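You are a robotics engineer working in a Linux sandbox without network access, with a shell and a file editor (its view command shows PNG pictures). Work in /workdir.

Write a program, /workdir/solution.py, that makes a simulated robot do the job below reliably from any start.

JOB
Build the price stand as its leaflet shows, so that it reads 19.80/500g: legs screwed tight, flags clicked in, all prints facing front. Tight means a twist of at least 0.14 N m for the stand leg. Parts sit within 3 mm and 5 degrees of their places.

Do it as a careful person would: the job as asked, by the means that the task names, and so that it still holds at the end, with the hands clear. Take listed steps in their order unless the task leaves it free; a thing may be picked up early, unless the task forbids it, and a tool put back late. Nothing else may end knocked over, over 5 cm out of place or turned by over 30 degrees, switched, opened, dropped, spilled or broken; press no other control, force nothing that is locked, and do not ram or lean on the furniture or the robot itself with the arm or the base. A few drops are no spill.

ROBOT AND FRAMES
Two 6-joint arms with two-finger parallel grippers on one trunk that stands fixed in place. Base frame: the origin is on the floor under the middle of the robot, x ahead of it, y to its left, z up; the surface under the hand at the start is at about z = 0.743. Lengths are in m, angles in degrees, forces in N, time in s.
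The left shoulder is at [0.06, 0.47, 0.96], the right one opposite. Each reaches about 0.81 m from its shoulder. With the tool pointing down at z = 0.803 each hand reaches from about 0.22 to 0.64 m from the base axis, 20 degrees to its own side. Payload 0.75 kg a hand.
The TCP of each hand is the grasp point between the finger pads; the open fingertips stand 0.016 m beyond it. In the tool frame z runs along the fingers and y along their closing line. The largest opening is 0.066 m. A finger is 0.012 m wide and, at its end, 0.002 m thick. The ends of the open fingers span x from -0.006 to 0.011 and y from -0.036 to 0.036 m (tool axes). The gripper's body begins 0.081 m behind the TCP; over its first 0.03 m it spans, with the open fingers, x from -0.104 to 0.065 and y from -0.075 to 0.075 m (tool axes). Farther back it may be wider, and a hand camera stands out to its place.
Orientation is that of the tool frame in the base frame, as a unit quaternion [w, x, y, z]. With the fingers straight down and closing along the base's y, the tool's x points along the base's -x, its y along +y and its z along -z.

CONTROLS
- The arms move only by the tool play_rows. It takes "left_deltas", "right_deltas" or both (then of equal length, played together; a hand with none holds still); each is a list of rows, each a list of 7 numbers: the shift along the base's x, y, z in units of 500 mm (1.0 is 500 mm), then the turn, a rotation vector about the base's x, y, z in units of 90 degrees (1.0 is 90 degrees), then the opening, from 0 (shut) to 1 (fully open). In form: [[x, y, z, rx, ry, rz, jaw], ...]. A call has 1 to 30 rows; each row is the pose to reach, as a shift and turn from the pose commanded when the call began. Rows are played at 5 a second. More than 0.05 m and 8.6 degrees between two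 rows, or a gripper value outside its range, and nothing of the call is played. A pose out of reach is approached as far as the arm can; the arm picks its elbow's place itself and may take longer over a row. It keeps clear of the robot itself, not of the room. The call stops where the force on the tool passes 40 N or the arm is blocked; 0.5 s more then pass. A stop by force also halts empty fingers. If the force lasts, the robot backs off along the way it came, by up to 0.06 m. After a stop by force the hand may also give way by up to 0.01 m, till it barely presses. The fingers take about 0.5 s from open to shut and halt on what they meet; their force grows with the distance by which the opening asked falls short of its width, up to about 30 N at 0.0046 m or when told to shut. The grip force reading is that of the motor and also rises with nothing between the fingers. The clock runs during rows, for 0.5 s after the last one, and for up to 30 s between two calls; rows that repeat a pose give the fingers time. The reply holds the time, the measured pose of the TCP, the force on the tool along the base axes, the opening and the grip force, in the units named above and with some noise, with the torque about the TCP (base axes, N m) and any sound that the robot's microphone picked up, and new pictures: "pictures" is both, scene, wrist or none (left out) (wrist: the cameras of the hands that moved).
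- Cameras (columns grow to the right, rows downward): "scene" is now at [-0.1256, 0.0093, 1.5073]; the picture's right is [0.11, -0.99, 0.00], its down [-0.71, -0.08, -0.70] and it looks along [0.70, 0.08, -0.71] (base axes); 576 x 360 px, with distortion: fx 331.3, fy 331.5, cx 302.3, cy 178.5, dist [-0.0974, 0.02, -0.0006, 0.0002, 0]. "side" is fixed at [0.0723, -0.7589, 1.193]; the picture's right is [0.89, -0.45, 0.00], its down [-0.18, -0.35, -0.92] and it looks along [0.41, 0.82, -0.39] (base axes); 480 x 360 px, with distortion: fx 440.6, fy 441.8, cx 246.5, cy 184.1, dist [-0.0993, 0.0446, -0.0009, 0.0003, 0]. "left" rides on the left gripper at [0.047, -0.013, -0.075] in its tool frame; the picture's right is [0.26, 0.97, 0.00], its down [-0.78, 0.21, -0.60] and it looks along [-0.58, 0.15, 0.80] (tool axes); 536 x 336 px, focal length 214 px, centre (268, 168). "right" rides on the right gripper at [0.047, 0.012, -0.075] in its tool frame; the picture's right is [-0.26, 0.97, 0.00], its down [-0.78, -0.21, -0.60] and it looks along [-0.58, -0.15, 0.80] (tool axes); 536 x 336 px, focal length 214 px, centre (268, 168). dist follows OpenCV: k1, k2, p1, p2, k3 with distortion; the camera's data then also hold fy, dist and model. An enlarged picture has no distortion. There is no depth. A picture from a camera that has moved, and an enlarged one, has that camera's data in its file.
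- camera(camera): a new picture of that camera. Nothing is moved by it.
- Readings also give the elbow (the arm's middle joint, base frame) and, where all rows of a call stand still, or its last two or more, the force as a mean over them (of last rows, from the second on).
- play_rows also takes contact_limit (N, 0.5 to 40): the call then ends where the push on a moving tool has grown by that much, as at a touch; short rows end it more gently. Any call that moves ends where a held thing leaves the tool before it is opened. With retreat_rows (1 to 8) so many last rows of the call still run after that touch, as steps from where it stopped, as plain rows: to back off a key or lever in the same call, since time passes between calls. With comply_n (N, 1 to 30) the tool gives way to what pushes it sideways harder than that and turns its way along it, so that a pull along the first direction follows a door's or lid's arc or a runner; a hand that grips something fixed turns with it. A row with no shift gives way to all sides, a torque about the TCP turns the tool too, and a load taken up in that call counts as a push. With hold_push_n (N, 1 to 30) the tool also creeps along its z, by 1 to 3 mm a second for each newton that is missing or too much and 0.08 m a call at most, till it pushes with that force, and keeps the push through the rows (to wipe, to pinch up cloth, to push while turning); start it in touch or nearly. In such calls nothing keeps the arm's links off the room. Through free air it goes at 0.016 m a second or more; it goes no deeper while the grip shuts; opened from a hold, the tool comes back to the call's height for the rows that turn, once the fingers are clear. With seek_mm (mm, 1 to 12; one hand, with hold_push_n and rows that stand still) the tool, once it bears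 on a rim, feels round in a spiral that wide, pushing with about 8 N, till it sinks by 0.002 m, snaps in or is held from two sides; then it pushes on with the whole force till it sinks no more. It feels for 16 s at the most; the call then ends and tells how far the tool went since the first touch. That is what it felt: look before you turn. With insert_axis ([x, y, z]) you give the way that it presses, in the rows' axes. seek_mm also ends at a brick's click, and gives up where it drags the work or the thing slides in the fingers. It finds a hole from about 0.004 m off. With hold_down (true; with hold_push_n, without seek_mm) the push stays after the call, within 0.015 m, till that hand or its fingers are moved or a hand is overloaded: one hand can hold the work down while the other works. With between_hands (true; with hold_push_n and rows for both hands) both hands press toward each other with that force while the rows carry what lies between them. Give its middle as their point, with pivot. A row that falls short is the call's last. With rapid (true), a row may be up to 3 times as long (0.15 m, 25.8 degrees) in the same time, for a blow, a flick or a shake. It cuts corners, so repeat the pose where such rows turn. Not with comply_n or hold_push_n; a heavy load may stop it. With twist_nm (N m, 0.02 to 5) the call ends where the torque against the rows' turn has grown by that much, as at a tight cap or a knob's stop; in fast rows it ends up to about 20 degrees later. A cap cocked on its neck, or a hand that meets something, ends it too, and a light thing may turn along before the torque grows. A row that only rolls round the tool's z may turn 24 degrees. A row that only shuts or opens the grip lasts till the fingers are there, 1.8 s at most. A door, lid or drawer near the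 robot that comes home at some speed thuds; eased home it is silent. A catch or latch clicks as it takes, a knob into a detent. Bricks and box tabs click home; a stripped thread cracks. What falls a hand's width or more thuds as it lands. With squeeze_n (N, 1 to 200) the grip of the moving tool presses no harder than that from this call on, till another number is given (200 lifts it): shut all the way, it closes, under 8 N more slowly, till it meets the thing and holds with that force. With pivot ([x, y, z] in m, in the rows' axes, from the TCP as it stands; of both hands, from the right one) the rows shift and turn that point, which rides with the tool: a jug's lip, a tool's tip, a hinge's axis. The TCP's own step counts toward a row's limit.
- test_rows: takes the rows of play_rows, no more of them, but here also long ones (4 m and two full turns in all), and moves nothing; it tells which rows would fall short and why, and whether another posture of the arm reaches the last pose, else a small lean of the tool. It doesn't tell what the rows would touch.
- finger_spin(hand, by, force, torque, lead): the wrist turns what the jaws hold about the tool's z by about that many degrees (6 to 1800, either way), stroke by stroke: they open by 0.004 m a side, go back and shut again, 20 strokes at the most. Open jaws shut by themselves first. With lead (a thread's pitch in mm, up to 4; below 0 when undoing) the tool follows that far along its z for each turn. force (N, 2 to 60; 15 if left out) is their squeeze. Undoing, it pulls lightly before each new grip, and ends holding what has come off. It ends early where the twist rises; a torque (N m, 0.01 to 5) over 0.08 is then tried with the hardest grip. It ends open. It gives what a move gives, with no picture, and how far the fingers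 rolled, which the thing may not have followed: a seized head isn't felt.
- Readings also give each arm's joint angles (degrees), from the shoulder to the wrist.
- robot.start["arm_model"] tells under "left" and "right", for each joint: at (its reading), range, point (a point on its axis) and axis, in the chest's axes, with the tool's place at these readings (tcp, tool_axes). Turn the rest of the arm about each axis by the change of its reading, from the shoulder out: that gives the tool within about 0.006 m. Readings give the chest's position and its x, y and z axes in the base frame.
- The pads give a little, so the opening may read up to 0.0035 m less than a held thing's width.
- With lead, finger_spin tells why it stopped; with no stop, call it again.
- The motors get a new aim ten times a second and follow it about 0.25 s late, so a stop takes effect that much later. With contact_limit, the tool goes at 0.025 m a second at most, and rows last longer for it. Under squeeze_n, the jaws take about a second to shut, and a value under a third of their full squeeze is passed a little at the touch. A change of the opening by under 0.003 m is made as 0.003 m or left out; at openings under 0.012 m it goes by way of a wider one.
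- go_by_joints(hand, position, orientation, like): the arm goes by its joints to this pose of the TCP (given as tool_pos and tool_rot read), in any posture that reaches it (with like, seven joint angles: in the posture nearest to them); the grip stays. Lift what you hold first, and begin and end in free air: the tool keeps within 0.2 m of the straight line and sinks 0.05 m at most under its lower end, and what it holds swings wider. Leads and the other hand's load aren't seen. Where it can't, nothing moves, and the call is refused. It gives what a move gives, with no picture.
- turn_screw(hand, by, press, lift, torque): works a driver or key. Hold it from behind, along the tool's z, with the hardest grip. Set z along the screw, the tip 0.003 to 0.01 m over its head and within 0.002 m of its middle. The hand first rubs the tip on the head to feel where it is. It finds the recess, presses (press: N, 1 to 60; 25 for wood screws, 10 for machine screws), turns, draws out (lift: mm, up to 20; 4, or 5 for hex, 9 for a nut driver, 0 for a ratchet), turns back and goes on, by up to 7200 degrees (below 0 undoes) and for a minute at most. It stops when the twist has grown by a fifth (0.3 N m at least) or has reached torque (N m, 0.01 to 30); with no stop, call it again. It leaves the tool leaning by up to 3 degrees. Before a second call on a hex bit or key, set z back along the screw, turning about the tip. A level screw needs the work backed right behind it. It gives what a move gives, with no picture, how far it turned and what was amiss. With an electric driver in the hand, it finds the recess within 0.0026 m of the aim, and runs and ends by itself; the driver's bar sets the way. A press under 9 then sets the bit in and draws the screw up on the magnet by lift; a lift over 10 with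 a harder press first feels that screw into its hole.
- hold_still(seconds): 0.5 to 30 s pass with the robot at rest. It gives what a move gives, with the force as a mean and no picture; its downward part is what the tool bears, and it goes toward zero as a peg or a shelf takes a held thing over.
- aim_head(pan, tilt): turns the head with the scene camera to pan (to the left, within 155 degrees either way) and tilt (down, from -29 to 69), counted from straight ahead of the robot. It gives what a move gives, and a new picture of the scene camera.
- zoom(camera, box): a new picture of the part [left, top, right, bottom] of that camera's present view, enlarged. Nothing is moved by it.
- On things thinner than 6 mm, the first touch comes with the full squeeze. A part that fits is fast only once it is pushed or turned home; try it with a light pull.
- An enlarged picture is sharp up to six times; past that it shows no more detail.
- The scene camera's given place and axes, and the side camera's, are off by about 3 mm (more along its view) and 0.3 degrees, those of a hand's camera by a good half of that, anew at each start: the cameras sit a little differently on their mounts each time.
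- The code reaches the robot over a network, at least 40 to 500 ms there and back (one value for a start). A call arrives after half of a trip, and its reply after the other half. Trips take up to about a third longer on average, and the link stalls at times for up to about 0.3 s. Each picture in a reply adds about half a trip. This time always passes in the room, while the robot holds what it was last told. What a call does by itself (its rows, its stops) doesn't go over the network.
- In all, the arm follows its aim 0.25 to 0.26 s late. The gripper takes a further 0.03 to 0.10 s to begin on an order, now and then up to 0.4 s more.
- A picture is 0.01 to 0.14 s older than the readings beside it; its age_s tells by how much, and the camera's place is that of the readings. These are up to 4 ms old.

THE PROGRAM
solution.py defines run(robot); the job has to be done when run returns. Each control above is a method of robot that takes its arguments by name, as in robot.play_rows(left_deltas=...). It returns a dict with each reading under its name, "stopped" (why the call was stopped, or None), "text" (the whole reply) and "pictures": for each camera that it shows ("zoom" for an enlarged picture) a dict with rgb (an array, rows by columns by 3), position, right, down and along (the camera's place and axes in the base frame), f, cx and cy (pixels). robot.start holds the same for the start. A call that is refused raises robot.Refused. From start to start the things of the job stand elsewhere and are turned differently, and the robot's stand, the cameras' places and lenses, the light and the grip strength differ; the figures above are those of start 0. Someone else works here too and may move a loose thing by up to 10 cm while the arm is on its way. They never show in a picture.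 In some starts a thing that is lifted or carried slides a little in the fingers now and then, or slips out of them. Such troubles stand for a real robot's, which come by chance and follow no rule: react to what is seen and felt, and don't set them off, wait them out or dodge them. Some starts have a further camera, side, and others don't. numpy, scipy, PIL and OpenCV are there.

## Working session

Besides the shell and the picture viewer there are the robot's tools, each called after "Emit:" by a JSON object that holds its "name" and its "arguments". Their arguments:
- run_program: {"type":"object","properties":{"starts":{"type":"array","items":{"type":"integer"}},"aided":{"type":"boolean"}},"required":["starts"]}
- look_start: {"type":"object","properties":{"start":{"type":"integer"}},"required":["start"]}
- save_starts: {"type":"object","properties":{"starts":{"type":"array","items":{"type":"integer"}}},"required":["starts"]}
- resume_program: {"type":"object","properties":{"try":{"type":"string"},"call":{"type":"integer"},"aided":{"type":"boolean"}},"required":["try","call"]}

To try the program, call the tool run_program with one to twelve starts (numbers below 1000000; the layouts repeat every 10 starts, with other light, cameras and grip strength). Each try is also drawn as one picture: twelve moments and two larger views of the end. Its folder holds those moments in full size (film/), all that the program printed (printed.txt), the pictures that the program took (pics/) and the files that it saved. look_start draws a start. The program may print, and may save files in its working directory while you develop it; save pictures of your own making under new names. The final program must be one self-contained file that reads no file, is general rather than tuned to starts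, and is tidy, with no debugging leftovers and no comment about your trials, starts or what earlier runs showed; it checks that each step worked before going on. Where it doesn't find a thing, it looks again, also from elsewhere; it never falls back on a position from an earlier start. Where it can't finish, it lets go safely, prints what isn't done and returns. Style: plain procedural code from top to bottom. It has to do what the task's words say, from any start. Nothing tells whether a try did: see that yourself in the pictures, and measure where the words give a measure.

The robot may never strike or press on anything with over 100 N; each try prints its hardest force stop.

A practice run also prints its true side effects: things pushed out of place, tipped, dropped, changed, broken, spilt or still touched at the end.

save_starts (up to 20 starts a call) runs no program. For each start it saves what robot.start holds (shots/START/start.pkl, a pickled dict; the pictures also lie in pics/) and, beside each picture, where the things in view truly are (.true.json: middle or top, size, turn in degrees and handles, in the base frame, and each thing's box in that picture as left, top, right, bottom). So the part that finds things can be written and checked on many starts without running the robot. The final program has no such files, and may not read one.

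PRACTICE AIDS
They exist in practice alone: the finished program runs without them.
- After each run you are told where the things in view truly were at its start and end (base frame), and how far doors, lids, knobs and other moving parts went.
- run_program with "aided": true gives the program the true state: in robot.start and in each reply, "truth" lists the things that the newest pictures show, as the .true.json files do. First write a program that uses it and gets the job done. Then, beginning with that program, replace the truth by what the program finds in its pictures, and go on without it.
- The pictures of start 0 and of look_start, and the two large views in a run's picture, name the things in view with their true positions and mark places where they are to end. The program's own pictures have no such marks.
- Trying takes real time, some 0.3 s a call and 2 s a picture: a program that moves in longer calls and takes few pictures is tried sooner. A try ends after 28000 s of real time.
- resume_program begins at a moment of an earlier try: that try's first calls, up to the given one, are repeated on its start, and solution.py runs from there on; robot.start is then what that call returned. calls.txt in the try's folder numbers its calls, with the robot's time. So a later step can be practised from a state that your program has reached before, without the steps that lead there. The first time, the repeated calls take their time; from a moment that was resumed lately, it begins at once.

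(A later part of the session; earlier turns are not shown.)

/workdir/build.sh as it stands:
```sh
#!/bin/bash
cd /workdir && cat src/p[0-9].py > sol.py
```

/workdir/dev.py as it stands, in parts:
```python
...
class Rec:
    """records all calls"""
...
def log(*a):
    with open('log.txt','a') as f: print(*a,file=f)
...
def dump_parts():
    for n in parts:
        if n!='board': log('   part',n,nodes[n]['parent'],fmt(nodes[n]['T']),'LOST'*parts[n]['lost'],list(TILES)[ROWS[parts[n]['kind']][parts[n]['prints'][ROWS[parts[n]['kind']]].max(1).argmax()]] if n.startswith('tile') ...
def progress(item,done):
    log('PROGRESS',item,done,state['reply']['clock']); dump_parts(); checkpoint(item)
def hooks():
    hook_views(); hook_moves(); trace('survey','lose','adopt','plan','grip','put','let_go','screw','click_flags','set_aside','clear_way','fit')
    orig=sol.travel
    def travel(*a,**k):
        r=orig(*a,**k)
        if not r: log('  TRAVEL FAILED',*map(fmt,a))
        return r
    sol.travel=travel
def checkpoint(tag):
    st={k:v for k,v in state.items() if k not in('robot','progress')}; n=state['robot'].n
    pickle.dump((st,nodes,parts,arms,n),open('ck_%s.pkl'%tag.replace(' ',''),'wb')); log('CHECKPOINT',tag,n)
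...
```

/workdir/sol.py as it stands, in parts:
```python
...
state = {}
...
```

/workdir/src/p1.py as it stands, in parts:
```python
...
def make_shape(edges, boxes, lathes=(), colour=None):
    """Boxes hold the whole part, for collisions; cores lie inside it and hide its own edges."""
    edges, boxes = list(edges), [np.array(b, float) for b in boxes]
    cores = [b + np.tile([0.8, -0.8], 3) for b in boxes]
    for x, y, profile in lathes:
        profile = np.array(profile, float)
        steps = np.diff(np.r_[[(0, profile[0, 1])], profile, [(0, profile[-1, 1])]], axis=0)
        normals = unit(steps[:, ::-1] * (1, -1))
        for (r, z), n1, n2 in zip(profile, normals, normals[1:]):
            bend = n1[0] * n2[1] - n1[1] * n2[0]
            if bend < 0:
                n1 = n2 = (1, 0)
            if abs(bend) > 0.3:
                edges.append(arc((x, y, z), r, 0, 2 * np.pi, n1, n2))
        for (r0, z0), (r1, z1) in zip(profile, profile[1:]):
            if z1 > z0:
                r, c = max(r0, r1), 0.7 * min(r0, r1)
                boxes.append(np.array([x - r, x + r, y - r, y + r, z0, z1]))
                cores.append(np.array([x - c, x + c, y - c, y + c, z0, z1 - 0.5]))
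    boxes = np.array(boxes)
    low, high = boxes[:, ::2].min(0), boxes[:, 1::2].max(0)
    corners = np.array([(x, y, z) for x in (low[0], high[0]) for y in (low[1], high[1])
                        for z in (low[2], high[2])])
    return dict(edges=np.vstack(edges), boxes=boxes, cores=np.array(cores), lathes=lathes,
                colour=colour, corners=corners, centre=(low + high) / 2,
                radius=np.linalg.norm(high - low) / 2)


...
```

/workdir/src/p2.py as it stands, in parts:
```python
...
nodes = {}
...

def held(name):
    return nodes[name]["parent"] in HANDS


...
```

```bash
cd /workdir && cat src/p6.py src/p7.py
```

```text
# ---------------------------------------------------------------------------- looking round

SEARCH_ORDER = (["card"], ["star"], ["round"], ["rail"], ["foot"], ["tile44", "tile30", "tile16"], ["leg"])
VANTAGES = (((0, 170, 0), ((-0.1, 0.1, 1), (-0.4, 0.3, 1))),
            ((0, -170, 0), ((-0.1, -0.1, 1), (-0.4, -0.3, 1))),
            ((190, 0, 0), ((0.1, 0.3, 1), (0, 0.6, 1), (0, 0, 1), (-0.2, 0.9, 1))),
            ((190, 0, 0), ((0.1, -0.3, 1), (0, -0.6, 1), (-0.2, -0.9, 1))),
            ((0, 0, 0), ((0.3, 0.5, 1), (0.3, -0.5, 1), (0, 0.7, 1), (0, -0.7, 1))),
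            ((-120, 0, 0), ((0.3, 0, 1), (0, 0, 1))),
            ((100, 290, 0), ((0, 0, 1), (-0.3, 0, 1))), ((100, -290, 0), ((0, 0, 1), (-0.3, 0, 1))))


def round_about(point, radius):
    return point + radius * np.vstack([np.eye(3), -np.eye(3)])


def look(camera, points, most=6.0, last=None):
    return track_all(snap(camera, box_round(camera, points, most)), last)


def inspect(name, hand):
    """Looks at a part with the head and a hand. False if they show that it is not there."""
    points = round_about(middle(name), shape_of(name)["radius"] + 12)
    looks = [look(camera, points, 4, name) for camera in ("scene", hand + " camera")]
    return max((supports[name] for supports in looks if name in supports), default=1) > 0.55


def aim_head(point):
    """Turns the head to a point that is given in the robot's base frame."""
    way = point - 1000 * np.array(state["lens"]["scene"]["position"])
    reply = note(state["robot"].aim_head(pan=float(np.arctan2(way[1], way[0]) / DEG),
                                         tilt=float(np.arctan2(-way[2], np.hypot(*way[:2])) / DEG)))
    note_fixed_camera("scene", reply["pictures"]["scene"])


def find_board(near):
    """Looks for the board round a point of the base frame and ties the robot's base to it."""
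    add_node("base", "board", np.eye(4))
    aim_head(near)
    view = snap("scene", (0, 0) + state["lens"]["scene"]["rgb"].shape[1::-1])
    edges = SHAPES["board"]["edges"]
    edges = edges[(edges[:, 8] > 0.9) & (edges[:, 2] < 13)][::30]

    def score(d, cov):
        T = pose(d[:, :3], rot(d[:, 3:]))
        on, along = (project(view, apply(T, edges[:, :3] + k * edges[:, 3:6]))[0] for k in (0, 1))
        return edge_agreement(view, on, unit(along - on), 2.0 if cov is None else 1.0).mean(1)

    grid = np.meshgrid(np.arange(-135, 180, 9), np.arange(-270, 270, 9), 0, 0, 0, np.arange(-15, 16, 2.5))
    grid = np.reshape(grid, (6, -1)).T * LOOSE + np.r_[near, 0, 0, 0]
    scores = np.concatenate([score(d, None) for d in np.array_split(grid, 20)])
    cov = np.diag((LOOSE * (6, 6, 6, 0, 0, 1.2)) ** 2)
    tries = np.array([search(score, grid[k], cov, 4, 100) for k in np.argsort(-scores)[:12]])
    d = tries[score(tries, cov).argmax()]
    add_node("base", "board", inv(pose(d[:3], rot(d[3:]))))
    loosen("base", LOOSE * (8, 8, 4, 0.05, 0.05, 1), np.eye(4))
    view["balls"] = robot_balls()
    fit = track(view, "board")
    return bool(fit) and fit["support"] > 0.65


def look_from(point, directions, distance=290):
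    """Takes a free hand's camera to where it sees a point clear of its fingers."""
    options, boxes = [], obstacles()
    for hand in (hand for hand in HANDS if not arms[hand]["held"]):
        for k, direction in enumerate(unit(np.array(directions, float))):
            across = unit(np.cross(direction, (0.3, 1, 0.1)))
            eye = pose(point + distance * direction, np.c_[across, np.cross(across, direction), -direction])
            eyes = eye @ turn(EZ, np.arange(0, 360, 15) * DEG) @ turn(EX, -14 * DEG)
            tools = eyes @ inv(nodes[hand + " camera"]["T"])
            q = joints_at(hand, tools)
            fine = joint_room(q) > 3 * DEG
            if fine.any():
                room = clearance(hand, q[fine], tool_balls(hand, 10), boxes, False)
                cost = k + np.abs(q[fine] - arms[hand]["q"]).sum(1) / 8 - SIDE[hand] * point[1] / 200
                options += [(c, hand, T) for c, T, r in zip(cost, tools[fine], room) if r > 25]
    for _, hand, T in sorted(options, key=lambda option: option[0])[:4]:
        make_room(hand)
        arms[hand]["jaw"] = 0.0
        if travel(hand, T):
            return hand + " camera"
    return None


def all_in_place():
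    """Looks over the loose parts with the head, and marks those as lost that have gone."""
    view = snap("scene", box_round("scene", WORK_AREA))
    for name in [name for name in nodes if name in parts and nodes[name]["parent"] == "board" and known(name)]:
        fit = fit_edges([view], shape_of(name), where(name), middle(name), np.diag((0.3 * RESTING) ** 2), screens(name))
        if fit and fit["support"] < 0.7 and look("scene", corners(name), 5, name).get(name, 1) < 0.5:
            lose(name)
    return not state["search"]


def lose(name):
    """Notes that a part is not where it was thought to be, and has to be looked for."""
    if held(name):
        arms[nodes[name]["parent"]]["held"] = None
        drop_part(name)
    else:
        parts[name]["lost"] = True
    state["search"] = True


def survey(least=0):
    """Looks for all missing parts: with the head, and then with the hands from other places."""
    for hand in HANDS:
        park(hand)
    all_in_place()
    views = [("scene", WORK_AREA.mean(0), WORK_AREA)] * any(map(missing, COUNTS))
    for k in range(len(VANTAGES) + 1):
        for camera, point, region in views:
            view = snap(camera, box_round(camera, region))
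            track_all(view)
            for kinds in SEARCH_ORDER:
                find_in(view, kinds, point)
        if k == len(VANTAGES) or (k >= least and not any(map(missing, COUNTS))):
            break
        point = np.array(VANTAGES[k][0], float)
        camera = look_from(point, VANTAGES[k][1])
        views = [(camera, point, round_about(point, 170))] * bool(camera)
    state["search"] = False


# ---------------------------------------------------------------------------- taking and putting

def holds(name):
    """Tells whether a part is still between the fingers, and gives it up for lost if not."""
    opening = arms[nodes[name]["parent"]]["opening"]
    if opening < max(parts[name]["width"] - 6, 1.5):
        lose(name)
    return name in parts


def grip(name, step):
    """Brings a hand's fingers round a part and shuts them on it."""
    hand, arm, start = step["hand"], arms[step["hand"]], where(name)
    grasp, square = inv(start) @ step["tool"], inv(start) @ step["square"]
    parts[name]["failed grasps"].append((hand, step["tool"]))
    make_room(hand)
    arm["jaw"] = min(step["width"] + 2 * FINGER_GAP, FULL_OPENING)
    if not travel(hand, step["tool"] @ up(-BACK_OFF)) or not all_in_place():
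        return False
    for back in (16, 0, None):
        if not inspect(name, hand):
            lose(name)
        way = joints_at(hand, where(name) @ grasp @ up(-np.array([0.0, 8, 16, 30])))
        if (not known(name) or joint_room(way).min() < -3 * DEG or not step["still right"]()
                or clearance(hand, way, tool_balls(hand, arm["jaw"]), obstacles([name]), False).min() < -1.5):
            break
        if back is None:
            set_jaw(hand, 0)
            if -4.5 < arm["opening"] - step["width"] < 6 and arm["opening"] > 1.5:
                put_part(name, parts[name]["kind"], where(hand) @ inv(square), LOOSE * (1.5, 0.6, 1.5, 2, 4, 2),
                         hand, where(hand) @ pose(FINGERTIP))
                parts[name].update({"width": step["width"], "failed grasps": []})
                arm["held"] = name
                return True
            set_jaw(hand, step["width"] + 2 * FINGER_GAP + 4)
            lose(name)
        elif not slide(hand, where(name) @ grasp @ up(-back)):
            break
    slide(hand, step["tool"] @ up(-BACK_OFF), 8)
    return False


def take(name, step):
    if not grip(name, step):
        return False
    slide(step["hand"], up(LIFT) @ where(step["hand"]))
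    if holds(name):
        inspect(name, step["hand"])
    return name in parts


def best_alike(name, goal):
    """Of the poses that are as good as the goal, the one that suits the holding hand best."""
    hand, options = nodes[name]["parent"], alike(parts[name]["kind"], goal)
    widths = np.full(len(options), parts[name]["width"])
    costs = stance_costs(hand, options @ inv(nodes[name]["T"]), widths, obstacles([name]))
    return options[costs.argmin()]


def put(name, parent, place, depth):
    """Lowers the held part into its place, which lies so deep under a rim, and lets it go."""
    hand, shape = nodes[name]["parent"], shape_of(name)
    parts[name]["failed places"].append(where(parent) @ place)
    place = inv(where(parent)) @ best_alike(name, where(parent) @ place)
    end = shape["corners"][::2]

    def tool(height):
        return where(parent) @ up(height) @ place @ inv(nodes[name]["T"])

    def offset():
        return (apply(inv(where(parent)) @ where(name), end) - apply(place, end)).mean(0)

    def watch():
        if not holds(name):
            return False
        loosen(name, LOOSE * (0.2, 0, 0.2, 0, 0.4, 0), where(hand) @ pose(FINGERTIP))
        spot = apply(where(parent) @ up(depth) @ place, end)
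        points = np.vstack([round_about(spot.mean(0), 35), spot, corners(name)])
        for camera in ("scene", hand + " camera"):
            look(camera, points, 5, name)
        return True

    make_room(hand)
    arrived = travel(hand, tool(depth + 20))
    if not holds(name) or not arrived or not all_in_place() or not watch():
        return False
    for attempt in range(6):
        for _ in range(3):
            if not slide(hand, tool(depth + 3)) or not watch():
                return False
            if np.hypot(*offset()[:2]) < (0.9 if depth else 3):
                break
        slide(hand, tool(max(depth - 7, -3)), 2.5, learn=False)
        if depth == 0 or not holds(name) or offset()[2] < depth - 3.5:
            break
        turns = np.arange(18) * np.pi / 4
        radii = np.r_[np.linspace(0.5, 2 + attempt / 3, 16), 1, 0]
        ring = pose(np.c_[radii * np.cos(turns), radii * np.sin(turns), 0 * radii]) @ tool(depth - 5)
        postures = joints_at(hand, ring @ inv(nodes[hand]["T"]))
        if joint_room(postures).min() > -4 * DEG:
            follow(hand, postures, False)
        if parent != "board":
            loosen("foot", RESTING * 0.5)
        if not holds(name) or offset()[2] < depth - 3:
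            break
    else:
        slide(hand, tool(depth + 20))
        return False
    if name in parts and depth > 4:
        slide(hand, tool(-4), 3, learn=False)
    if name not in parts or not watch():
        slide(hand, where(hand) @ up(-BACK_OFF), 8)
        return False
    if offset()[2] > max(depth - 4, 4):
        slide(hand, tool(depth + 20))
        return False
    parts[name]["failed places"] = []
    let_go(name, parent)
    return True


def let_go(name, parent):
    hand, arm = nodes[name]["parent"], arms[nodes[name]["parent"]]
    send({hand: [command_for(hand, arm["q"])]})
    hang(name, parent)
    loosen(name, LOOSE * (0.7, 0.7, 1.5, 1.5, 1.5, 1.5))
    arm["held"] = None
    set_jaw(hand, parts[name]["width"] + 2 * FINGER_GAP)
    slide(hand, where(hand) @ up(-BACK_OFF), 8)
    if not inspect(name, hand):
        lose(name)


# ---------------------------------------------------------------------------- screwing

def stroke_options(name):
    """The longest clockwise stroke about a leg: its hand and tool poses in the leg's frame."""
    boxes, best = obstacles([name]), (0, None, None)
    yaws = turn(EZ, -np.arange(0, 720, 7.5) * DEG)
    axis = pose(apply(where("foot"), nodes[name]["T"][:3, 3] * (1, 1, 0) + (FOOT_TOP + 1) * EZ))
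    for hand in HANDS:
        balls = tool_balls(hand, SCREW_OPENING)
        for tilt in (0, -7, 7, -14, 14, -22, 22, -30, 30):
            tools = yaws @ up(38) @ turn(EY, (180 + tilt) * DEG) @ pose(-FINGERTIP + 5 * EZ)
            q = joints_at(hand, axis @ tools)
            fine = joint_room(q) > 2 * DEG
            if fine.any():
                fine[fine] = clearance(hand, q[fine], balls, boxes, False) > 4
            first = 0
            for k in range(1, len(q)):
                if not (fine[k] and fine[k - 1] and np.abs(q[k] - q[k - 1]).max() < 15 * DEG):
                    first = k
                worth = min(k - first, 32) / (1 + abs(tilt) / 12)
                if worth > best[0] and k - first > 5:
                    best = (worth, hand, tools[first:k + 1])
    return best[1:]


def stroke(hand, postures, push, **options):
    steps = np.diff(np.vstack([arms[hand]["q"], postures]), axis=0)
    commands = [command_for(hand, q, np.clip(d / (0.05 * DEG), -1, 1), -push * EZ)
                for q, d in zip(postures, steps)]
    return send({hand: commands + commands[-1:]}, **options)


def twist_on(hand):
    """The clockwise twist that a hand keeps up, in N m."""
    replies = [note(state["robot"].hold_still(seconds=0.5)) for _ in range(2)]
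    moment = np.mean([reply[hand + "_moment"] for reply in replies], 0)
    return -moment @ links(hand, arms[hand]["q"])[6][:3, 2]


SCREW_OPENING, SCREW_PUSH, TIGHT_TWIST = 30.0, 3.0, 0.22


def screw(name, stud):
    """Turns a leg down its stud till it sits on the foot and bears well over the twist asked for."""
    hand, tools = stroke_options(name)
    if hand is None:
        return False
    arm = arms[hand]

    def axis():
        return pose(apply(where("foot"), (0, stud, FOOT_TOP + 1)))

    make_room(hand)
    arm["jaw"] = SCREW_OPENING
    if not travel(hand, axis() @ tools[0] @ up(-BACK_OFF)) or not all_in_place():
        return False
    tight, turned = False, 0
    while not tight and turned < 2600:
        if not inspect(name, hand):
            lose(name)
        postures = joints_at(hand, axis() @ tools @ inv(nodes[hand]["T"]))
        if not known(name) or joint_room(postures).min() < -3 * DEG or not slide(hand, axis() @ tools[0]):
            break
        set_jaw(hand, 0)
        if not 13 < arm["opening"] < 21:
            set_jaw(hand, SCREW_OPENING)
            lose(name)
            break
        twist = 0
        if stroke(hand, postures[1:], SCREW_PUSH, twist_nm=0.12):
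            for _ in range(4):
                further = axis() @ turn(EZ, -5 * DEG) @ inv(axis()) @ where(hand)
                q = joints_at(hand, further @ inv(nodes[hand]["T"]))
                if twist < TIGHT_TWIST + 0.05 and joint_room(q) > -4 * DEG:
                    stroke(hand, q[None], SCREW_PUSH)
                    twist = max(twist, twist_on(hand))
        k = np.abs(postures[:, 5] - arm["q"][5]).argmin()
        turned += 7.5 * max(k, 20)
        print(name, "stroke", k, len(postures), arm["opening"], nodes[name]["T"][2, 3], twist)
        set_jaw(hand, SCREW_OPENING)
        loosen(name, LOOSE * (0.1, 0.1, 1.2, 0.3, 0.3, 0))
        loosen("foot", RESTING * 1.5)
        if twist > TIGHT_TWIST:
            inspect(name, hand)
            tight = nodes[name]["T"][2, 3] < FOOT_TOP + 1.8
        if not tight:
            follow(hand, postures[k::-1])
    slide(hand, where(hand) @ up(-BACK_OFF), 8)
    return tight


# ---------------------------------------------------------------------------- clicking the flags in

def click_flags():
    """Pushes both flags down at once, since a push on one end alone would tip the rail."""
    flags = dict(zip(HANDS, ("star", "round") if where("rail")[1, 1] > 0 else ("round", "star")))
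    for hand, name in flags.items():
        T = where("rail") @ pose(nodes[name]["T"][:3, 3])
        costs, tools, squares = (each[HANDS.index(hand)] for each in grasp_costs(GRASPS[name], T, obstacles([name])))
        k = costs.argmin()
        step = {"hand": hand, "tool": tools[k], "square": squares[k], "width": 5.0, "still right": lambda: True}
        if not np.isfinite(costs[k]) or not grip(name, step):
            break
        slide(hand, where("rail") @ pose(PLACES[name][1][:3, 3] + 1.5 * EZ) @ inv(T) @ squares[k], 3, learn=False)
    else:
        postures = {hand: arms[hand]["q"] for hand in HANDS}
        for force in range(6, 63, 4):
            if state["snaps"] < 2:
                send({hand: [command_for(hand, q, 0, -force * EZ)] * 2 for hand, q in postures.items()})
                print("push", force, state["snaps"], [(inv(where("rail")) @ where(n))[2, 3] for n in flags.values()])
        send({hand: [command_for(hand, arms[hand]["q"])] * 2 for hand in HANDS})
    for hand in HANDS:
        if arms[hand]["held"]:
            let_go(arms[hand]["held"], "rail")
    return state["snaps"] >= 2 or all(known(n) and nodes[n]["T"][2, 3] < RAIL_TOP + 0.9 for n in flags.values())


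# ---------------------------------------------------------------------------- the job
# Each item has the part it goes on, its pose there, and how deep it sinks below the rim.

PLACES = {
    "left leg": ("foot", pose((0, STUD_Y, FOOT_TOP + 5.5)), 6.5),
    "right leg": ("foot", pose((0, -STUD_Y, FOOT_TOP + 5.5)), 6.5),
    "rail": ("foot", up(FOOT_TOP + LEG_SHOULDER), LEG_TOP - LEG_SHOULDER),
    **{tile: ("rail", pose((POCKET_X, y, RAIL_TOP - POCKET_DEPTH + 28)), POCKET_DEPTH)
       for tile, (y, _) in POCKETS.items()},
    "card": ("rail", pose((SLOT_X, 0, RAIL_TOP - SLOT_DEPTH)), SLOT_DEPTH),
    "star": ("rail", pose((0, HOLE_Y, RAIL_TOP + 2)), PIN_LENGTH - 2),
    "round": ("rail", pose((0, -HOLE_Y, RAIL_TOP + 2)), PIN_LENGTH - 2),
}


def goal_of(item):
    """Where an item is to end, also while the rail is not yet on its legs."""
    parent, place, _ = PLACES[item]
    on_legs = parent == "foot" or nodes["rail"]["parent"] == "foot"
    return (where(parent) if on_legs else goal_of("rail")) @ place


def part_for(item):
    """The name of the part that is to become an item of the stand; None if it is missing."""
    if not known("foot") or not known("rail"):
        return None
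    if item in TILES:
        return tile_named(item)
    if not item.endswith("leg"):
        return item if known(item) else None
    legs = [name for name in parts if parts[name]["kind"] == "leg" and known(name)]
    stud = goal_of(item)[:3, 3]
    legs = [name for name in legs if nodes[name]["parent"] != "foot" or np.linalg.norm(middle(name) - stud) < 60]
    return min(legs, key=lambda name: (not held(name), np.linalg.norm(middle(name) - stud)), default=None)


def is_seated(item):
    name = part_for(item)
    if name is None or held(name):
        return False
    error = inv(goal_of(item)) @ where(name)
    if item.endswith("leg"):
        return np.hypot(*error[:2, 3]) < 3 and error[2, 3] < 3.5 and error[2, 2] > np.cos(9 * DEG)
    loose = 2.5 if item in ("star", "round") else 1
    return np.linalg.norm(error[:3, 3]) < 2.7 * loose and angle(error) < 4.5 * loose * DEG


def carry_out(name, step, item=None):
    """Takes a part, or puts the held part where the plan says."""
    if not held(name):
        before = where(name)
        step["still right"] = lambda: item is None or (part_for(item) == name and angle(inv(before) @ where(name)) < 1)
        return take(name, step)
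    if step["final"]:
        return put(name, *PLACES[item])
    return put(name, "board", step["target"], HOLDER_DEPTH.get(name, 0))


def set_aside(name, keep_free):
    """Sets a part down where it is out of the way and handy for later."""
    items = [item for item in PLACES if part_for(item) == name]
    goal = goal_of(items[0]) if items else where(name)
    for _ in range(6):
        step = known(name) and not state["search"] and plan(name, goal, keep_free=keep_free)
        if not step:
            return False
        was_held = held(name)
        if carry_out(name, step) and was_held:
            return True
    return False


def room_round(T, kind, margin):
    corners = apply(T, SHAPES[kind]["corners"])
    return placed_boxes(np.eye(4), np.c_[corners.min(0) - margin, corners.max(0) + margin].reshape(1, 6))


def free_hands(but=None):
    """Sets down whatever the hands hold, except one part."""
    for hand in HANDS:
        name = arms[hand]["held"]
        if name and name != but and holds(name):
            set_aside(name, placed_boxes(np.eye(4), SURROUNDINGS))


def clear_way(name, item):
    """Moves the loose part that keeps the hands from an item or from its place."""
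    goal = goal_of(item)
    needed = [part_for(other) for other in PLACES if not is_seated(other)]
    others = sorted({other for other in needed if other and other != name}, key=lambda other: min(
        np.linalg.norm(apply(where(other), OUTLINES[parts[other]["kind"]][:, :3]) - point, axis=1).min()
        for point in (middle(name), goal[:3, 3])))
    for without in [[other] for other in others[:4]] + [others[1::-1], others[2::-1]]:
        step = plan(name, goal, without)
        if step is None:
            continue
        other = without[-1]
        if other not in HOLDER_DEPTH:
            kind = parts[name]["kind"]
            return set_aside(other, room_round(where(name), kind, 35) + room_round(goal, kind, 35))
        keep_free = room_round(where(other), other, 20)
        arms[step["hand"]]["held"] = name
        lift = plan(other, where(other))
        arms[step["hand"]]["held"] = None
        return bool(lift) and carry_out(other, lift) and park(lift["hand"]) and set_aside(name, keep_free)
    return False


def clear_rail_room():
    """Moves the tiles that the hands could no longer reach once the rail is on."""
    rail = placed_boxes(goal_of("rail"), np.array([(-22, 22, -153, 153, -FOOT_TOP - LEG_SHOULDER, RAIL_TOP),
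                                                   (-16, -3, -120, 120, RAIL_TOP, 76)], float))
    for tile in POCKETS:
        name = part_for(tile)
        if name:
            now, later = (first_grasps(name, obstacles([name, "rail"]) + more)[1].min() for more in ([], rail))
            if later > now + 2.5:
                set_aside(name, rail)


def fit(item):
    """Brings an item to its place, step by step, looking again whenever something is amiss."""
    setbacks = 0
    for _ in range(30):
        if state["search"] or part_for(item) is None:
            survey()
        name = part_for(item)
        if is_seated(item) or setbacks > 2:
            break
        free_hands(but=name)
        if state["search"]:
            continue
        step = name and holds_or_rests(name) and plan(name, goal_of(item))
        if step:
            print(item, name, "held" if held(name) else "take", step["hand"], step["final"], step["cost"])
            carry_out(name, step, item)
        elif not state["search"] and not (name and clear_way(name, item)):
            setbacks += 1
    return is_seated(item)


def holds_or_rests(name):
    return not held(name) or holds(name)


def get_ready(robot):
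    """Learns how the cameras sit, finds the board and then all the parts."""
    begin(robot)
    ahead = np.array([450.0, 0, 750])
    add_node("base", "board", pose(-ahead))
    state["lens"]["scene"], state["search"] = robot.start["pictures"]["scene"], False
    for hand in HANDS:
        set_jaw(hand, FULL_OPENING)
        calibrate_mount(hand)
    for hand in HANDS:
        park(hand)
    if not any(find_board(ahead + shift) for shift in ((0, 0, 0), (0, 250, 0), (0, -250, 0), (150, 0, 0))):
        return False
    for x in (-90, 90):
        for y in (-140, 140):
            look("scene", round_about(np.array([x, y, 0]), 130))
    survey(least=2)
    return True


def fit_leg(item):
    return any(fit(item) and screw(part_for(item), PLACES[item][1][1, 3]) for _ in range(4))


def build():
    """Does the leaflet's steps in their order. Returns those that are not done."""
    steps = [*PLACES, "click"]
    for k, item in enumerate(steps):
        if item == "rail":
            clear_rail_room()
        if item == "click":
            done = any(fit("star") and fit("round") and click_flags() for _ in range(3))
        else:
            done = fit_leg(item) if item.endswith("leg") else fit(item)
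        state["progress"](item, done)
        if not done:
            return steps[k:]
    return []


def run(robot):
    left = build() if get_ready(robot) else ["finding the board"]
    free_hands()
    for hand in HANDS:
        park(hand)
    print("Not done:", ", ".join(left)) if left else print("The price stand is built.")
```

```bash
cd /workdir && cat dev.py; cat tmp/d7.py; cat emu.py; cat solution.py
```

```text
"""dev helpers: truth, drawing"""
import re, sys, json, glob, pickle, time
sys.path.insert(0,'/workdir')
import numpy as np, cv2
import sol
from sol import *
np.set_printoptions(precision=2,suppress=True,linewidth=200)
NAMES={'tile rail':('rail','rail'),'yuan tile':('yuan','tile30'),'number one tile':('one','tile30'),'number nine tile':('nine','tile30'),'point tile':('point','tile16'),
 'number eight tile':('eight','tile30'),'number zero tile':('zero','tile30'),'weight tile':('weight','tile44'),'red name card':('card','card'),'orange star flag':('star','star'),
 'green round flag':('round','round'),'number five tile':('five','tile30'),'number three tile':('three','tile30'),'number seven tile':('seven','tile30'),'stand foot':('foot','foot')}
def truth_things(s):
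    seen={}
    for f in glob.glob(f'/workdir/shots/{s%10}/pics/*.true.json')+glob.glob(f'/workdir/shots/{s%10+10}/pics/*.true.json'):
        for t in json.load(open(f))['things']:
            n=t['name']
            if n=='stand leg': n='leg L' if t['centre'][1]>[x for x in (-0.01,-0.01,0.04,-0.01,0.09,-0.11,-0.01,-0.04,0.09,0.09)][s%10] else 'leg R'
            seen[n]=t
    return seen
def truth_board(s):
    c=truth_things(s)['red name card']['centre']; return np.array([c[0]*1000-140,c[1]*1000,751])
def truth_parts(s):
    """approximate poses in board frame (lying/leaning orientation only approximate)"""
    th=truth_things(s); o=truth_board(s); out={}
    for n,t in th.items():
        if n not in NAMES and not n.startswith('leg'): continue
        name,kind=NAMES.get(n,(n,'leg')); c=np.array(t['centre'])*1000-o
        R=turn(EZ,(t['yaw']+90)*DEG)
        if t['tilt']>5: R=R@turn(EY,t['tilt']*DEG)
        out[name]=(kind,pose(c)@R@pose(-SHAPES[kind]['centre']))
    for name,kind,T in (('foot','foot',pose((-25,0,0))),('seven','tile30',pose((116,225,29))),('three','tile30',pose((-58,225,29))),('five','tile30',pose((-116,-225,29)))):
        out.setdefault(name,(kind,T))
    return out
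def save(im,f='/workdir/tmp/a.png'): cv2.imwrite(f,np.ascontiguousarray(im[...,::-1]))
def overlay(view,sc=2,names=None):
    im=cv2.resize((255*(view['rgb']/255.)**0.7).astype(np.uint8),None,fx=sc,fy=sc,interpolation=cv2.INTER_CUBIC)
    for n in names or parts:
        e=seen_edges(view,shape_of(n),where(n),solids([n]),most=900)
        if len(e)<3: continue
        px,nr,_=edge_lines(view,e,np.zeros(3)); r,st=nearest_edges(view,px,nr,1.2)
        for p,a in zip(px,r):
            x,y=((p+0.5)*sc).astype(int); im[max(y-1,0):y+1,max(x-1,0):x+1]=(0,255,0) if abs(a)<1.2 else (255,0,255)
    return im
def grid(ims,cols):
    h=max(i.shape[0] for i in ims); w=max(i.shape[1] for i in ims); ims=[np.pad(i,((0,h-i.shape[0]),(0,w-i.shape[1]),(0,0))) for i in ims]
    while len(ims)%cols: ims.append(ims[0]*0)
    return np.vstack([np.hstack(ims[i:i+cols]) for i in range(0,len(ims),cols)])
def six(T): return np.r_[T[:3,3],rotvec(T[:3,:3])/DEG]
def sd(name,other='board',centre=None): return np.sqrt(np.diag(doubt(name,other,middle(name) if centre is None else centre)))/LOOSE
class Fake:
    def __init__(s,start): s.start=start
def setup_truth(s,start=None,robot=None,spread=1.0):
    start=start or pickle.load(open(f'/workdir/shots/{s}/start.pkl','rb')); begin(robot or Fake(start))
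    nodes['base']['T']=pose(-truth_board(s)); loosen('base',np.array([3,3,2,.05*DEG,.05*DEG,.5*DEG]),np.eye(4))
    for n,(k,T) in truth_parts(s).items(): put_part(n,k,T,LOOSE*spread)
class Rec:
    """records all calls"""
    def __init__(s,robot): s.robot=robot; s.start=robot.start; s.Refused=robot.Refused; s.log=[]; s.n=0
    def __getattr__(s,name):
        def call(**kw):
            s.n+=1
            r=getattr(s.robot,name)(**kw)
            for l in r.get('text','').split('\n'):
                if l and not re.match(r'(left_|right_|clock|chest|head pan|(left|right) joints allow)',l) and name not in('zoom','camera','aim_head'): log('   TEXT',s.n,l[:200])
            return r
        return call
    def dump(s): pickle.dump((s.start,s.log),open('log.pkl','wb'))
VIEWS=[]
def hook_views(out='ov'):
    import os; os.makedirs(out,exist_ok=True); orig=sol.track_all
    def track_all(view,last=None):
        f=orig(view,last); n=state['robot'].n
        names=[k for k in parts if known(k) and k in f and k!='board']
        cv2.imwrite('%s/%04d_%s.jpg'%(out,n,view['camera'].split()[0]),overlay(view,1.5,names or ['board'])[...,::-1],[cv2.IMWRITE_JPEG_QUALITY,88])
        log('  look',n,view['camera'].split()[0],' '.join('%s%s %.2f'%('*'*(k==last),k.replace(' ','_'),x) for k,x in f.items()))
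        return f
    sol.track_all=track_all
def log(*a):
    with open('log.txt','a') as f: print(*a,file=f)
def fmt(x):
    if isinstance(x,np.ndarray) and x.shape==(4,4): return str(six(x).round(1))
    if isinstance(x,dict): return '{%s}'%' '.join('%s=%s'%(k,fmt(v)) for k,v in x.items() if k in('hand','tool','width','cost','final','target','kind','rest','mark'))
    if isinstance(x,(list,tuple)): return '[%s]'%' '.join(map(fmt,x[:4]))
    if isinstance(x,np.ndarray): return str(x.round(2)) if x.size<8 else '..'
    return '%.2f'%x if isinstance(x,float) else str(x)
DEPTH=[0]
def trace(*names):
    for fn in names:
        def wrap(*a,_f=getattr(sol,fn),_n=fn,**k):
            t=time.process_time(); log('#'*(DEPTH[0]+1),state['robot'].n,'t=%.0f'%state['reply']['clock'],_n,*[fmt(x) for x in a if not(isinstance(x,dict) and 'rgb' in x)]); DEPTH[0]+=1
            try: r=_f(*a,**k)
            finally: DEPTH[0]-=1
            if _n not in('lose','adopt'): log('#'*(DEPTH[0]+1),state['robot'].n,_n,'->',fmt(r),'cpu %.0f'%(time.process_time()-t))
            return r
        setattr(sol,fn,wrap)
def hook_moves():
    sol.print=lambda *a: log('>>',state['robot'].n,*map(fmt,a))
    orig=sol.follow
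    def follow(hand,postures,*a,**k):
        r=orig(hand,postures,*a,**k); T=links(hand,postures[-1])[6]; A=links(hand,arms[hand]['q'])[6]; n=arms[hand]['held']
        log('  move',state['robot'].n,hand,len(postures),'miss',between(T,A,T[:3,3])[:3].round(1),'open %.1f'%arms[hand]['opening'],(fmt(where(n))+' inhand '+fmt(nodes[n]['T'])) if n in parts else '',r or '')
        return r
    sol.follow=follow
def dump_parts():
    for n in parts:
        if n!='board': log('   part',n,nodes[n]['parent'],fmt(nodes[n]['T']),'LOST'*parts[n]['lost'],list(TILES)[ROWS[parts[n]['kind']][parts[n]['prints'][ROWS[parts[n]['kind']]].max(1).argmax()]] if n.startswith('tile') else '')
def progress(item,done):
    log('PROGRESS',item,done,state['reply']['clock']); dump_parts(); checkpoint(item)
def hooks():
    hook_views(); hook_moves(); trace('survey','lose','adopt','plan','grip','put','let_go','screw','click_flags','set_aside','clear_way','fit')
    orig=sol.travel
    def travel(*a,**k):
        r=orig(*a,**k)
        if not r: log('  TRAVEL FAILED',*map(fmt,a))
        return r
    sol.travel=travel
def checkpoint(tag):
    st={k:v for k,v in state.items() if k not in('robot','progress')}; n=state['robot'].n
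    pickle.dump((st,nodes,parts,arms,n),open('ck_%s.pkl'%tag.replace(' ',''),'wb')); log('CHECKPOINT',tag,n)
def restore(robot,f):
    st,no,pa,ar,n=pickle.load(open('/workdir/runs/'+f,'rb')); rec=Rec(robot); rec.n=n
    for a,b in ((state,st),(nodes,no),(parts,pa),(arms,ar)): a.clear(); a.update(b)
    state['robot']=rec; state['progress']=progress; return rec
def start_no():
    import os; return int(os.getcwd().split('start')[-1].split('_')[0])
from emu import *
import os; os.makedirs('/workdir/tmp/w',exist_ok=True); os.chdir('/workdir/tmp/w')
hook_views()
for s in [int(a) for a in sys.argv[1:]]:
    open('log.txt','w'); t0=time.time(); e=Emu(s); begin(e); state['lens']['scene']=e.start['pictures']['scene']; state['search']=False
    add_node('base','board',np.eye(4))
    for h in HANDS: print('mount',bool(calibrate_mount(h)))
    e.goto(0); print(find_board(np.array([450.,0,750])))
    for x in (-90,90):
        for y in (-140,140): look('scene',round_about(np.array([x,y,0]),130))
    for k in range(len(e.D['shots'])):
        cam=e.goto(k); v=snap(cam,box_round(cam,WORK_AREA)); print(cam,{k:round(x,2) for k,x in sol.track_all(v).items()})
        for kinds in SEARCH_ORDER: find_in(v,kinds,np.array([(0,0,0),(0,200,0),(0,-200,0),(190,0,0)][k],float))
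        print('missing',[k for k in COUNTS if missing(k)])
    tp=truth_parts(s); print(s,[(t,int(np.linalg.norm(middle(n)-tp[t][1][:3,3])),int(angle(inv(tp[t][1])@where(n))/DEG)) for t in TILES for n in [tile_named(t)] if n],'%.0fs'%(time.time()-t0))
    print(six(inv(where('base')))[:3]-truth_board(s),[nodes[h+' joints']['T']/DEG for h in HANDS])
    pickle.dump((dict(cov=state['cov'],lens=state['lens']),nodes,parts,arms),open('/workdir/data/found%d.pkl'%s,'wb'))
from dev import *
def dec(p):
    if p['rgb'].ndim!=3: p['rgb']=cv2.imdecode(p['rgb'],1)
    return p
class Emu:
    """replays the recorded survey pictures"""
    def __init__(s,n):
        s.D=pickle.load(open('/workdir/data/s%d.pkl'%n,'rb')); s.start=s.D['start']; s.n=0; s.cur={h:s.D['mount'][h] for h in HANDS}; s.Refused=ValueError
    def goto(s,k):
        cam,reply,pics=s.D['shots'][k]; s.cur[cam.split()[0]]=pics; note(reply); return cam
    def aim_head(s,**kw): s.cur['scene']=s.D['shots'][0][2]; return s.D['aim']
    def zoom(s,camera,box):
        s.n+=1; pics=[dec(p) for p in s.cur[camera]]; lens=state['lens'][camera if camera=='scene' else camera+' camera']
        h,w=lens['rgb'].shape[:2]; z=min(w/(box[2]-box[0]),h/(box[3]-box[1])); f=lens['f']*z
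        c=(np.array([box[0]+box[2],box[1]+box[3]])/2-(lens['cx'],lens['cy']))/lens['f']; u=c.copy(); k1,k2=lens.get('dist',(0,0))[:2]
        for _ in range(5): r2=u@u; u=c/(1+k1*r2+k2*r2*r2)
        cx,cy=w/2-f*u[0],h/2-f*u[1]; out=np.zeros((h,w,3),np.uint8)
        for p in pics:
            k=f/p['f']; src=p['rgb'] if k>0.7 else cv2.GaussianBlur(p['rgb'],(0,0),0.45/k)
            M=np.array([[k,0,cx-0.5-k*(p['cx']-0.5)],[0,k,cy-0.5-k*(p['cy']-0.5)]])
            im=cv2.warpAffine(src,M,(w,h),flags=cv2.INTER_CUBIC,borderMode=cv2.BORDER_REPLICATE); m=cv2.warpAffine(np.ones(src.shape[:2],np.uint8),M,(w,h),flags=0)>0
            out[m]=im[m]
        return dict(pictures=dict(zoom=dict(rgb=out,f=f,cx=cx,cy=cy)))
import sys; sys.path.insert(0,'/workdir')
from dev import *
def mosaic(rec,cam,boxes):
    out=[]
    for b in boxes:
        p=rec.robot.zoom(camera=cam.split()[0],box=[int(x) for x in b])['pictures']['zoom']
        p=dict(p); p['rgb']=cv2.imencode('.png',p['rgb'])[1]; p['box']=b; out.append(p)
    return out
def run(robot):
    s=start_no(); rec=Rec(robot); setup_truth(s,robot.start,rec); hook_moves()
    note_fixed_camera('scene',robot.start['pictures']['scene'])
    D=dict(start=robot.start,mount={},shots=[])
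    for h in HANDS:
        D['mount'][h]=mosaic(rec,h+' camera',[(0,0,536,336)]); take_command(h); calibrate_mount(h)
    for h in HANDS: park(h)
    way=np.array([450,0,750])-1000*np.array(state['lens']['scene']['position'])
    reply=note(rec.aim_head(pan=float(np.arctan2(way[1],way[0])/DEG),tilt=float(np.arctan2(-way[2],np.hypot(*way[:2]))/DEG)))
    note_fixed_camera('scene',reply['pictures']['scene']); D['aim']=reply
    px=lens_pixels('scene',np.array([(x,y,z) for x in(-230,240) for y in(-350,350) for z in(0,130)],float)); lo,hi=np.clip(px.min(0),0,999),np.minimum(px.max(0),(576,360))
    boxes=[(0,0,576,360)]+[(x,y,x+96,y+60) for x in np.linspace(lo[0],hi[0]-96,int((hi[0]-lo[0])/92)+1).round() for y in np.linspace(lo[1],hi[1]-60,int((hi[1]-lo[1])/57)+1).round()]
    D['shots'].append(('scene',reply,mosaic(rec,'scene',boxes)))
    for p,dirs in (((0,200,0),[(0,0,1),(-0.3,0.3,1)]),((0,-200,0),[(0,0,1),(-0.3,-0.3,1)]),((190,0,0),[(0.1,0,1),(0,0.3,1),(0,-0.3,1),(-0.1,0.5,1),(-0.1,-0.5,1)])):
        cam=look_from(np.array(p,float),dirs,330); log(p,cam,cam and six(where(cam)))
        if cam:
            boxes=[(0,0,536,336)]+[(x,y,x+134,y+84) for x in(70,201,332) for y in(10,91,172)]
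            D['shots'].append((cam,{k:v for k,v in state['reply'].items()},mosaic(rec,cam,boxes)))
    pickle.dump(D,open('/workdir/data/s%d.pkl'%s,'wb'))
```

```bash
cd /workdir && python3 - <<'E'
import re
p='src/p2.py'; s=open(p).read()
s=s.replace('''def held(name):
    return nodes[name]["parent"] in HANDS''','''def held(name):
    return name in nodes and nodes[name]["parent"] in HANDS''')
open(p,'w').write(s)
E
time ./py tmp/d7.py 30 35
```

```text
mount True
mount TrueTraceback (most recent call last):
  File "/workdir/tmp/d7.py", line 8, in <module>
    e.goto(0); print(find_board(np.array([450.,0,750])))
                     ~~~~~~~~~~^^^^^^^^^^^^^^^^^^^^^^^^
  File "/workdir/sol.py", line 1736, in find_board
    fit = track(view, "board")
  File "/workdir/sol.py", line 828, in track
    shifts += [(LOOSE * (2, 2, 2, 5, 5, 5), pose(centre))] * (shape["radius"] < 120)
              ~~~~~~~~~~~~~~~~~~~~~~~~~~~~~~~~~~~~~~~~~~~~~^~~~~~~~~~~~~~~~~~~~~~~~~
TypeError: can't multiply sequence by non-int of type 'numpy.bool'

real	0m1.410s
user	0m1.367s
sys	0m0.112s
```

```bash
cd /workdir && python3 - <<'E'
p='src/p1.py'; s=open(p).read()
s=s.replace('radius=np.linalg.norm(high - low) / 2)','radius=float(np.linalg.norm(high - low) / 2))')
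open(p,'w').write(s)
E
time ./py tmp/d7.py 30 35
```

```text
mount True
mount True
True
scene {'board': np.float64(0.87)}
missing ['tile30']
left camera {'board': np.float64(0.9), 'rail': np.float64(0.84), 'foot': np.float64(0.93), 'card': np.float64(0.9), 'star': np.float64(0.67), 'leg 1': np.float64(0.72), 'tile44': np.float64(1.0), 'tile30 0': np.float64(1.0), 'tile30 1': np.float64(0.95), 'tile30 2': np.float64(0.93)}
missing ['tile30']
right camera {'board': np.float64(0.87), 'rail': np.float64(0.82), 'foot': np.float64(0.92), 'round': np.float64(0.79), 'leg 0': np.float64(0.82), 'tile30 0': np.float64(0.83), 'tile30 4': np.float64(0.93), 'tile30 5': np.float64(1.0), 'tile16': np.float64(0.93)}
missing ['tile30']
left camera {'board': np.float64(0.9), 'rail': np.float64(0.78), 'foot': np.float64(0.93), 'card': np.float64(1.0), 'round': np.float64(1.0), 'leg 0': np.float64(0.82), 'tile30 0': np.float64(1.0), 'tile30 4': np.float64(1.0), 'tile30 5': np.float64(1.0), 'tile30 6': np.float64(0.96), 'tile16': np.float64(0.97)}
missing []
30 [('yuan', 1, 0), ('one', 0, 0), ('nine', 0, 1), ('point', 0, 0), ('eight', 0, 0), ('zero', 0, 1), ('weight', 0, 0), ('three', 0, 1), ('five', 0, 1), ('seven', 0, 1)] 33s
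[ 3.63 -1.39 -3.48] [array([ 0.76,  0.27,  0.45, -1.37, -2.13, -3.04]), array([ 0.75,  0.39,  0.25, -2.58, -1.02,  1.08])]
mount True
mount True
True
scene {'board': np.float64(0.87)}
missing []
left camera {'board': np.float64(0.89), 'rail': np.float64(0.85), 'foot': np.float64(0.9), 'card': np.float64(0.98), 'star': np.float64(0.85), 'leg 0': np.float64(0.64), 'tile44': np.float64(1.0), 'tile30 1': np.float64(1.0), 'tile30 2': np.float64(1.0), 'tile30 5': np.float64(0.69), 'tile30 7': np.float64(0.84)}
missing []
right camera {'board': np.float64(0.86), 'rail': np.float64(0.83), 'foot': np.float64(0.77), 'card': np.float64(1.0), 'round': np.float64(0.72), 'leg 1': np.float64(0.81), 'tile30 0': np.float64(1.0), 'tile30 3': np.float64(0.9), 'tile30 4': np.float64(0.94), 'tile30 5': np.float64(1.0), 'tile30 6': np.float64(0.92), 'tile16': np.float64(0.93)}
missing []
right camera {'board': np.float64(0.85), 'rail': np.float64(0.85), 'foot': np.float64(0.95), 'card': np.float64(0.99), 'tile30 2': np.float64(1.0), 'tile16': np.float64(1.0)}
missing []
35 [('yuan', 0, 0), ('one', 0, 1), ('nine', 6, 174), ('point', 0, 0), ('eight', 0, 1), ('zero', 0, 0), ('weight', 0, 0), ('three', 0, 1), ('five', 0, 0), ('seven', 8, 2)] 33s
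[ 6.56 -0.83  0.22] [array([-1.53, -0.25,  0.07,  4.3 , -1.6 ,  0.23]), array([-0.1 ,  0.08, -0.06,  0.22, -1.42,  3.2 ])]
real	1m7.341s
user	1m9.881s
sys	0m1.586s
```

```bash
cd /workdir && cat > tmp/full.py <<'E'
import sys; sys.path.insert(0,'/workdir')
from dev import *
import traceback
def run(robot):
    hooks(); rec=Rec(robot); orig=sol.begin
    def begin(r): orig(r); state['progress']=progress
    sol.begin=begin
    ready=sol.get_ready
    def get_ready(r):
        ok=ready(r); progress('ready',ok); return ok
    sol.get_ready=get_ready
    try: sol.run(rec)
    except Exception: log(traceback.format_exc()); print(traceback.format_exc()[-600:]); checkpoint('crash')
    dump_parts()
E
cp tmp/full.py solution.py; ./build.sh
```

```text
(no output)
```

Emit:
{"name": "run_program", "arguments": {"starts": [32,37]}}

```text
start 32: the program ran to its end; ended at 141 s after 83 calls; force stops 0; side effects: price leg is still touched; picture: runs/017_start32/film.png
truly, at the start (base frame, m): tile rail middle [0.535, 0.04, 0.768], turned -90.0 degrees; yuan tile middle [0.403, -0.245, 0.771], turned 63.0 degrees; number one tile middle [0.583, 0.203, 0.779], turned -119.0 degrees; number nine tile middle [0.417, -0.125, 0.779], turned -20.0 degrees; point tile middle [0.571, -0.185, 0.78], turned -90.0 degrees; number eight tile middle [0.279, -0.034, 0.768], turned 90.0 degrees; number zero tile middle [0.473, -0.24, 0.771], turned -164.0 degrees; weight tile middle [0.455, 0.265, 0.78], turned -90.0 degrees; red name card middle [0.595, 0.04, 0.814], turned -90.0 degrees; stand leg middle [0.329, 0.177, 0.762], turned -153.0 degrees; stand leg middle [0.344, -0.127, 0.762], turned -84.0 degrees; orange star flag middle [0.33, 0.1, 0.832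], turned -90.0 degrees; green round flag middle [0.33, -0.02, 0.831], turned -90.0 degrees; number five tile middle [0.339, -0.185, 0.78], turned -90.0 degrees; clear divider middle [0.39, -0.31, 0.79], turned 0.0 degrees; stand foot middle [0.43, 0.04, 0.763], turned -90.0 degrees
truly, at the end (base frame, m): tile rail middle [0.535, 0.04, 0.768], turned -90.0 degrees; yuan tile middle [0.403, -0.245, 0.771], turned 63.0 degrees; number one tile middle [0.583, 0.203, 0.779], turned -119.0 degrees; number nine tile middle [0.417, -0.125, 0.779], turned -19.0 degrees; point tile middle [0.571, -0.185, 0.78], turned -90.0 degrees; number eight tile middle [0.279, -0.034, 0.768], turned 90.0 degrees; number zero tile middle [0.473, -0.24, 0.771], turned -164.0 degrees; weight tile middle [0.455, 0.265, 0.78], turned -90.0 degrees; red name card middle [0.595, 0.04, 0.814], turned -90.0 degrees; stand leg middle [0.487, 0.339, 0.779], turned 153.0 degrees; stand leg middle [0.344, -0.127, 0.762], turned -85.0 degrees; orange star flag middle [0.33, 0.1, 0.832], turned -90.0 degrees; green round flag middle [0.33, -0.02, 0.831], turned -90.0 degrees; number three tile middle [0.397, 0.265, 0.78], turned -90.0 degrees; number seven tile middle [0.571, 0.265, 0.78], turned -90.0 degrees; tea towel middle [0.666, 0.419, 0.754], its own corners [[0.741, 0.417, 0.741], [0.785, 0.36, 0.755], [0.589, 0.314, 0.744], [0.534, 0.507, 0.743]], 35% lying open

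start 37: the program ran to its end; ended at 1875 s after 917 calls; force stops 15, the hardest at 40 N; side effects: none; picture: runs/017_start37/film.png
truly, at the start (base frame, m): tile rail middle [0.561, -0.051, 0.769], turned -91.0 degrees; yuan tile middle [0.475, -0.328, 0.771], turned 34.0 degrees; number one tile middle [0.612, 0.135, 0.78], turned 32.0 degrees; number nine tile middle [0.348, -0.069, 0.779], turned 88.0 degrees; point tile middle [0.621, -0.265, 0.781], turned -90.0 degrees; number eight tile middle [0.5, 0.132, 0.779], turned -10.0 degrees; number zero tile middle [0.588, -0.336, 0.771], turned 17.0 degrees; weight tile middle [0.505, 0.185, 0.78], turned -90.0 degrees; red name card middle [0.645, -0.04, 0.815], turned -90.0 degrees; stand leg middle [0.393, 0.122, 0.762], turned 94.0 degrees; stand leg middle [0.405, -0.195, 0.783], turned -90.0 degrees; orange star flag middle [0.38, 0.02, 0.833], turned -90.0 degrees; green round flag middle [0.38, -0.1, 0.831], turned -90.0 degrees; number three tile middle [0.447, 0.185, 0.78], turned -90.0 degrees; stand foot middle [0.48, -0.04, 0.763], turned -90.0 degrees; parts board middle [0.505, -0.04, 0.756], turned -90.0 degrees
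truly, at the end (base frame, m): tile rail middle [0.453, -0.062, 0.83], turned -101.0 degrees; yuan tile middle [0.463, 0.039, 0.861], turned -101.0 degrees; number one tile middle [0.456, 0.006, 0.861], turned -101.0 degrees; number nine tile middle [0.45, -0.027, 0.861], turned -101.0 degrees; point tile middle [0.445, -0.054, 0.861], turned -101.0 degrees; number eight tile middle [0.44, -0.08, 0.861], turned -100.0 degrees; number zero tile middle [0.434, -0.113, 0.861], turned -101.0 degrees; weight tile middle [0.426, -0.153, 0.861], turned -101.0 degrees; red name card middle [0.464, -0.064, 0.895], turned -101.0 degrees; stand leg middle [0.468, 0.016, 0.795], turned 24.0 degrees; stand leg middle [0.437, -0.141, 0.795], turned 17.0 degrees; orange star flag middle [0.368, 0.013, 0.832], turned -101.0 degrees; green round flag middle [0.345, -0.104, 0.831], turned -101.0 degrees; clear divider middle [0.44, -0.448, 0.79], turned 0.0 degrees; clear divider middle [0.44, -0.41, 0.79], turned 0.0 degrees; clear divider middle [0.44, -0.486, 0.79], turned 0.0 degrees
```

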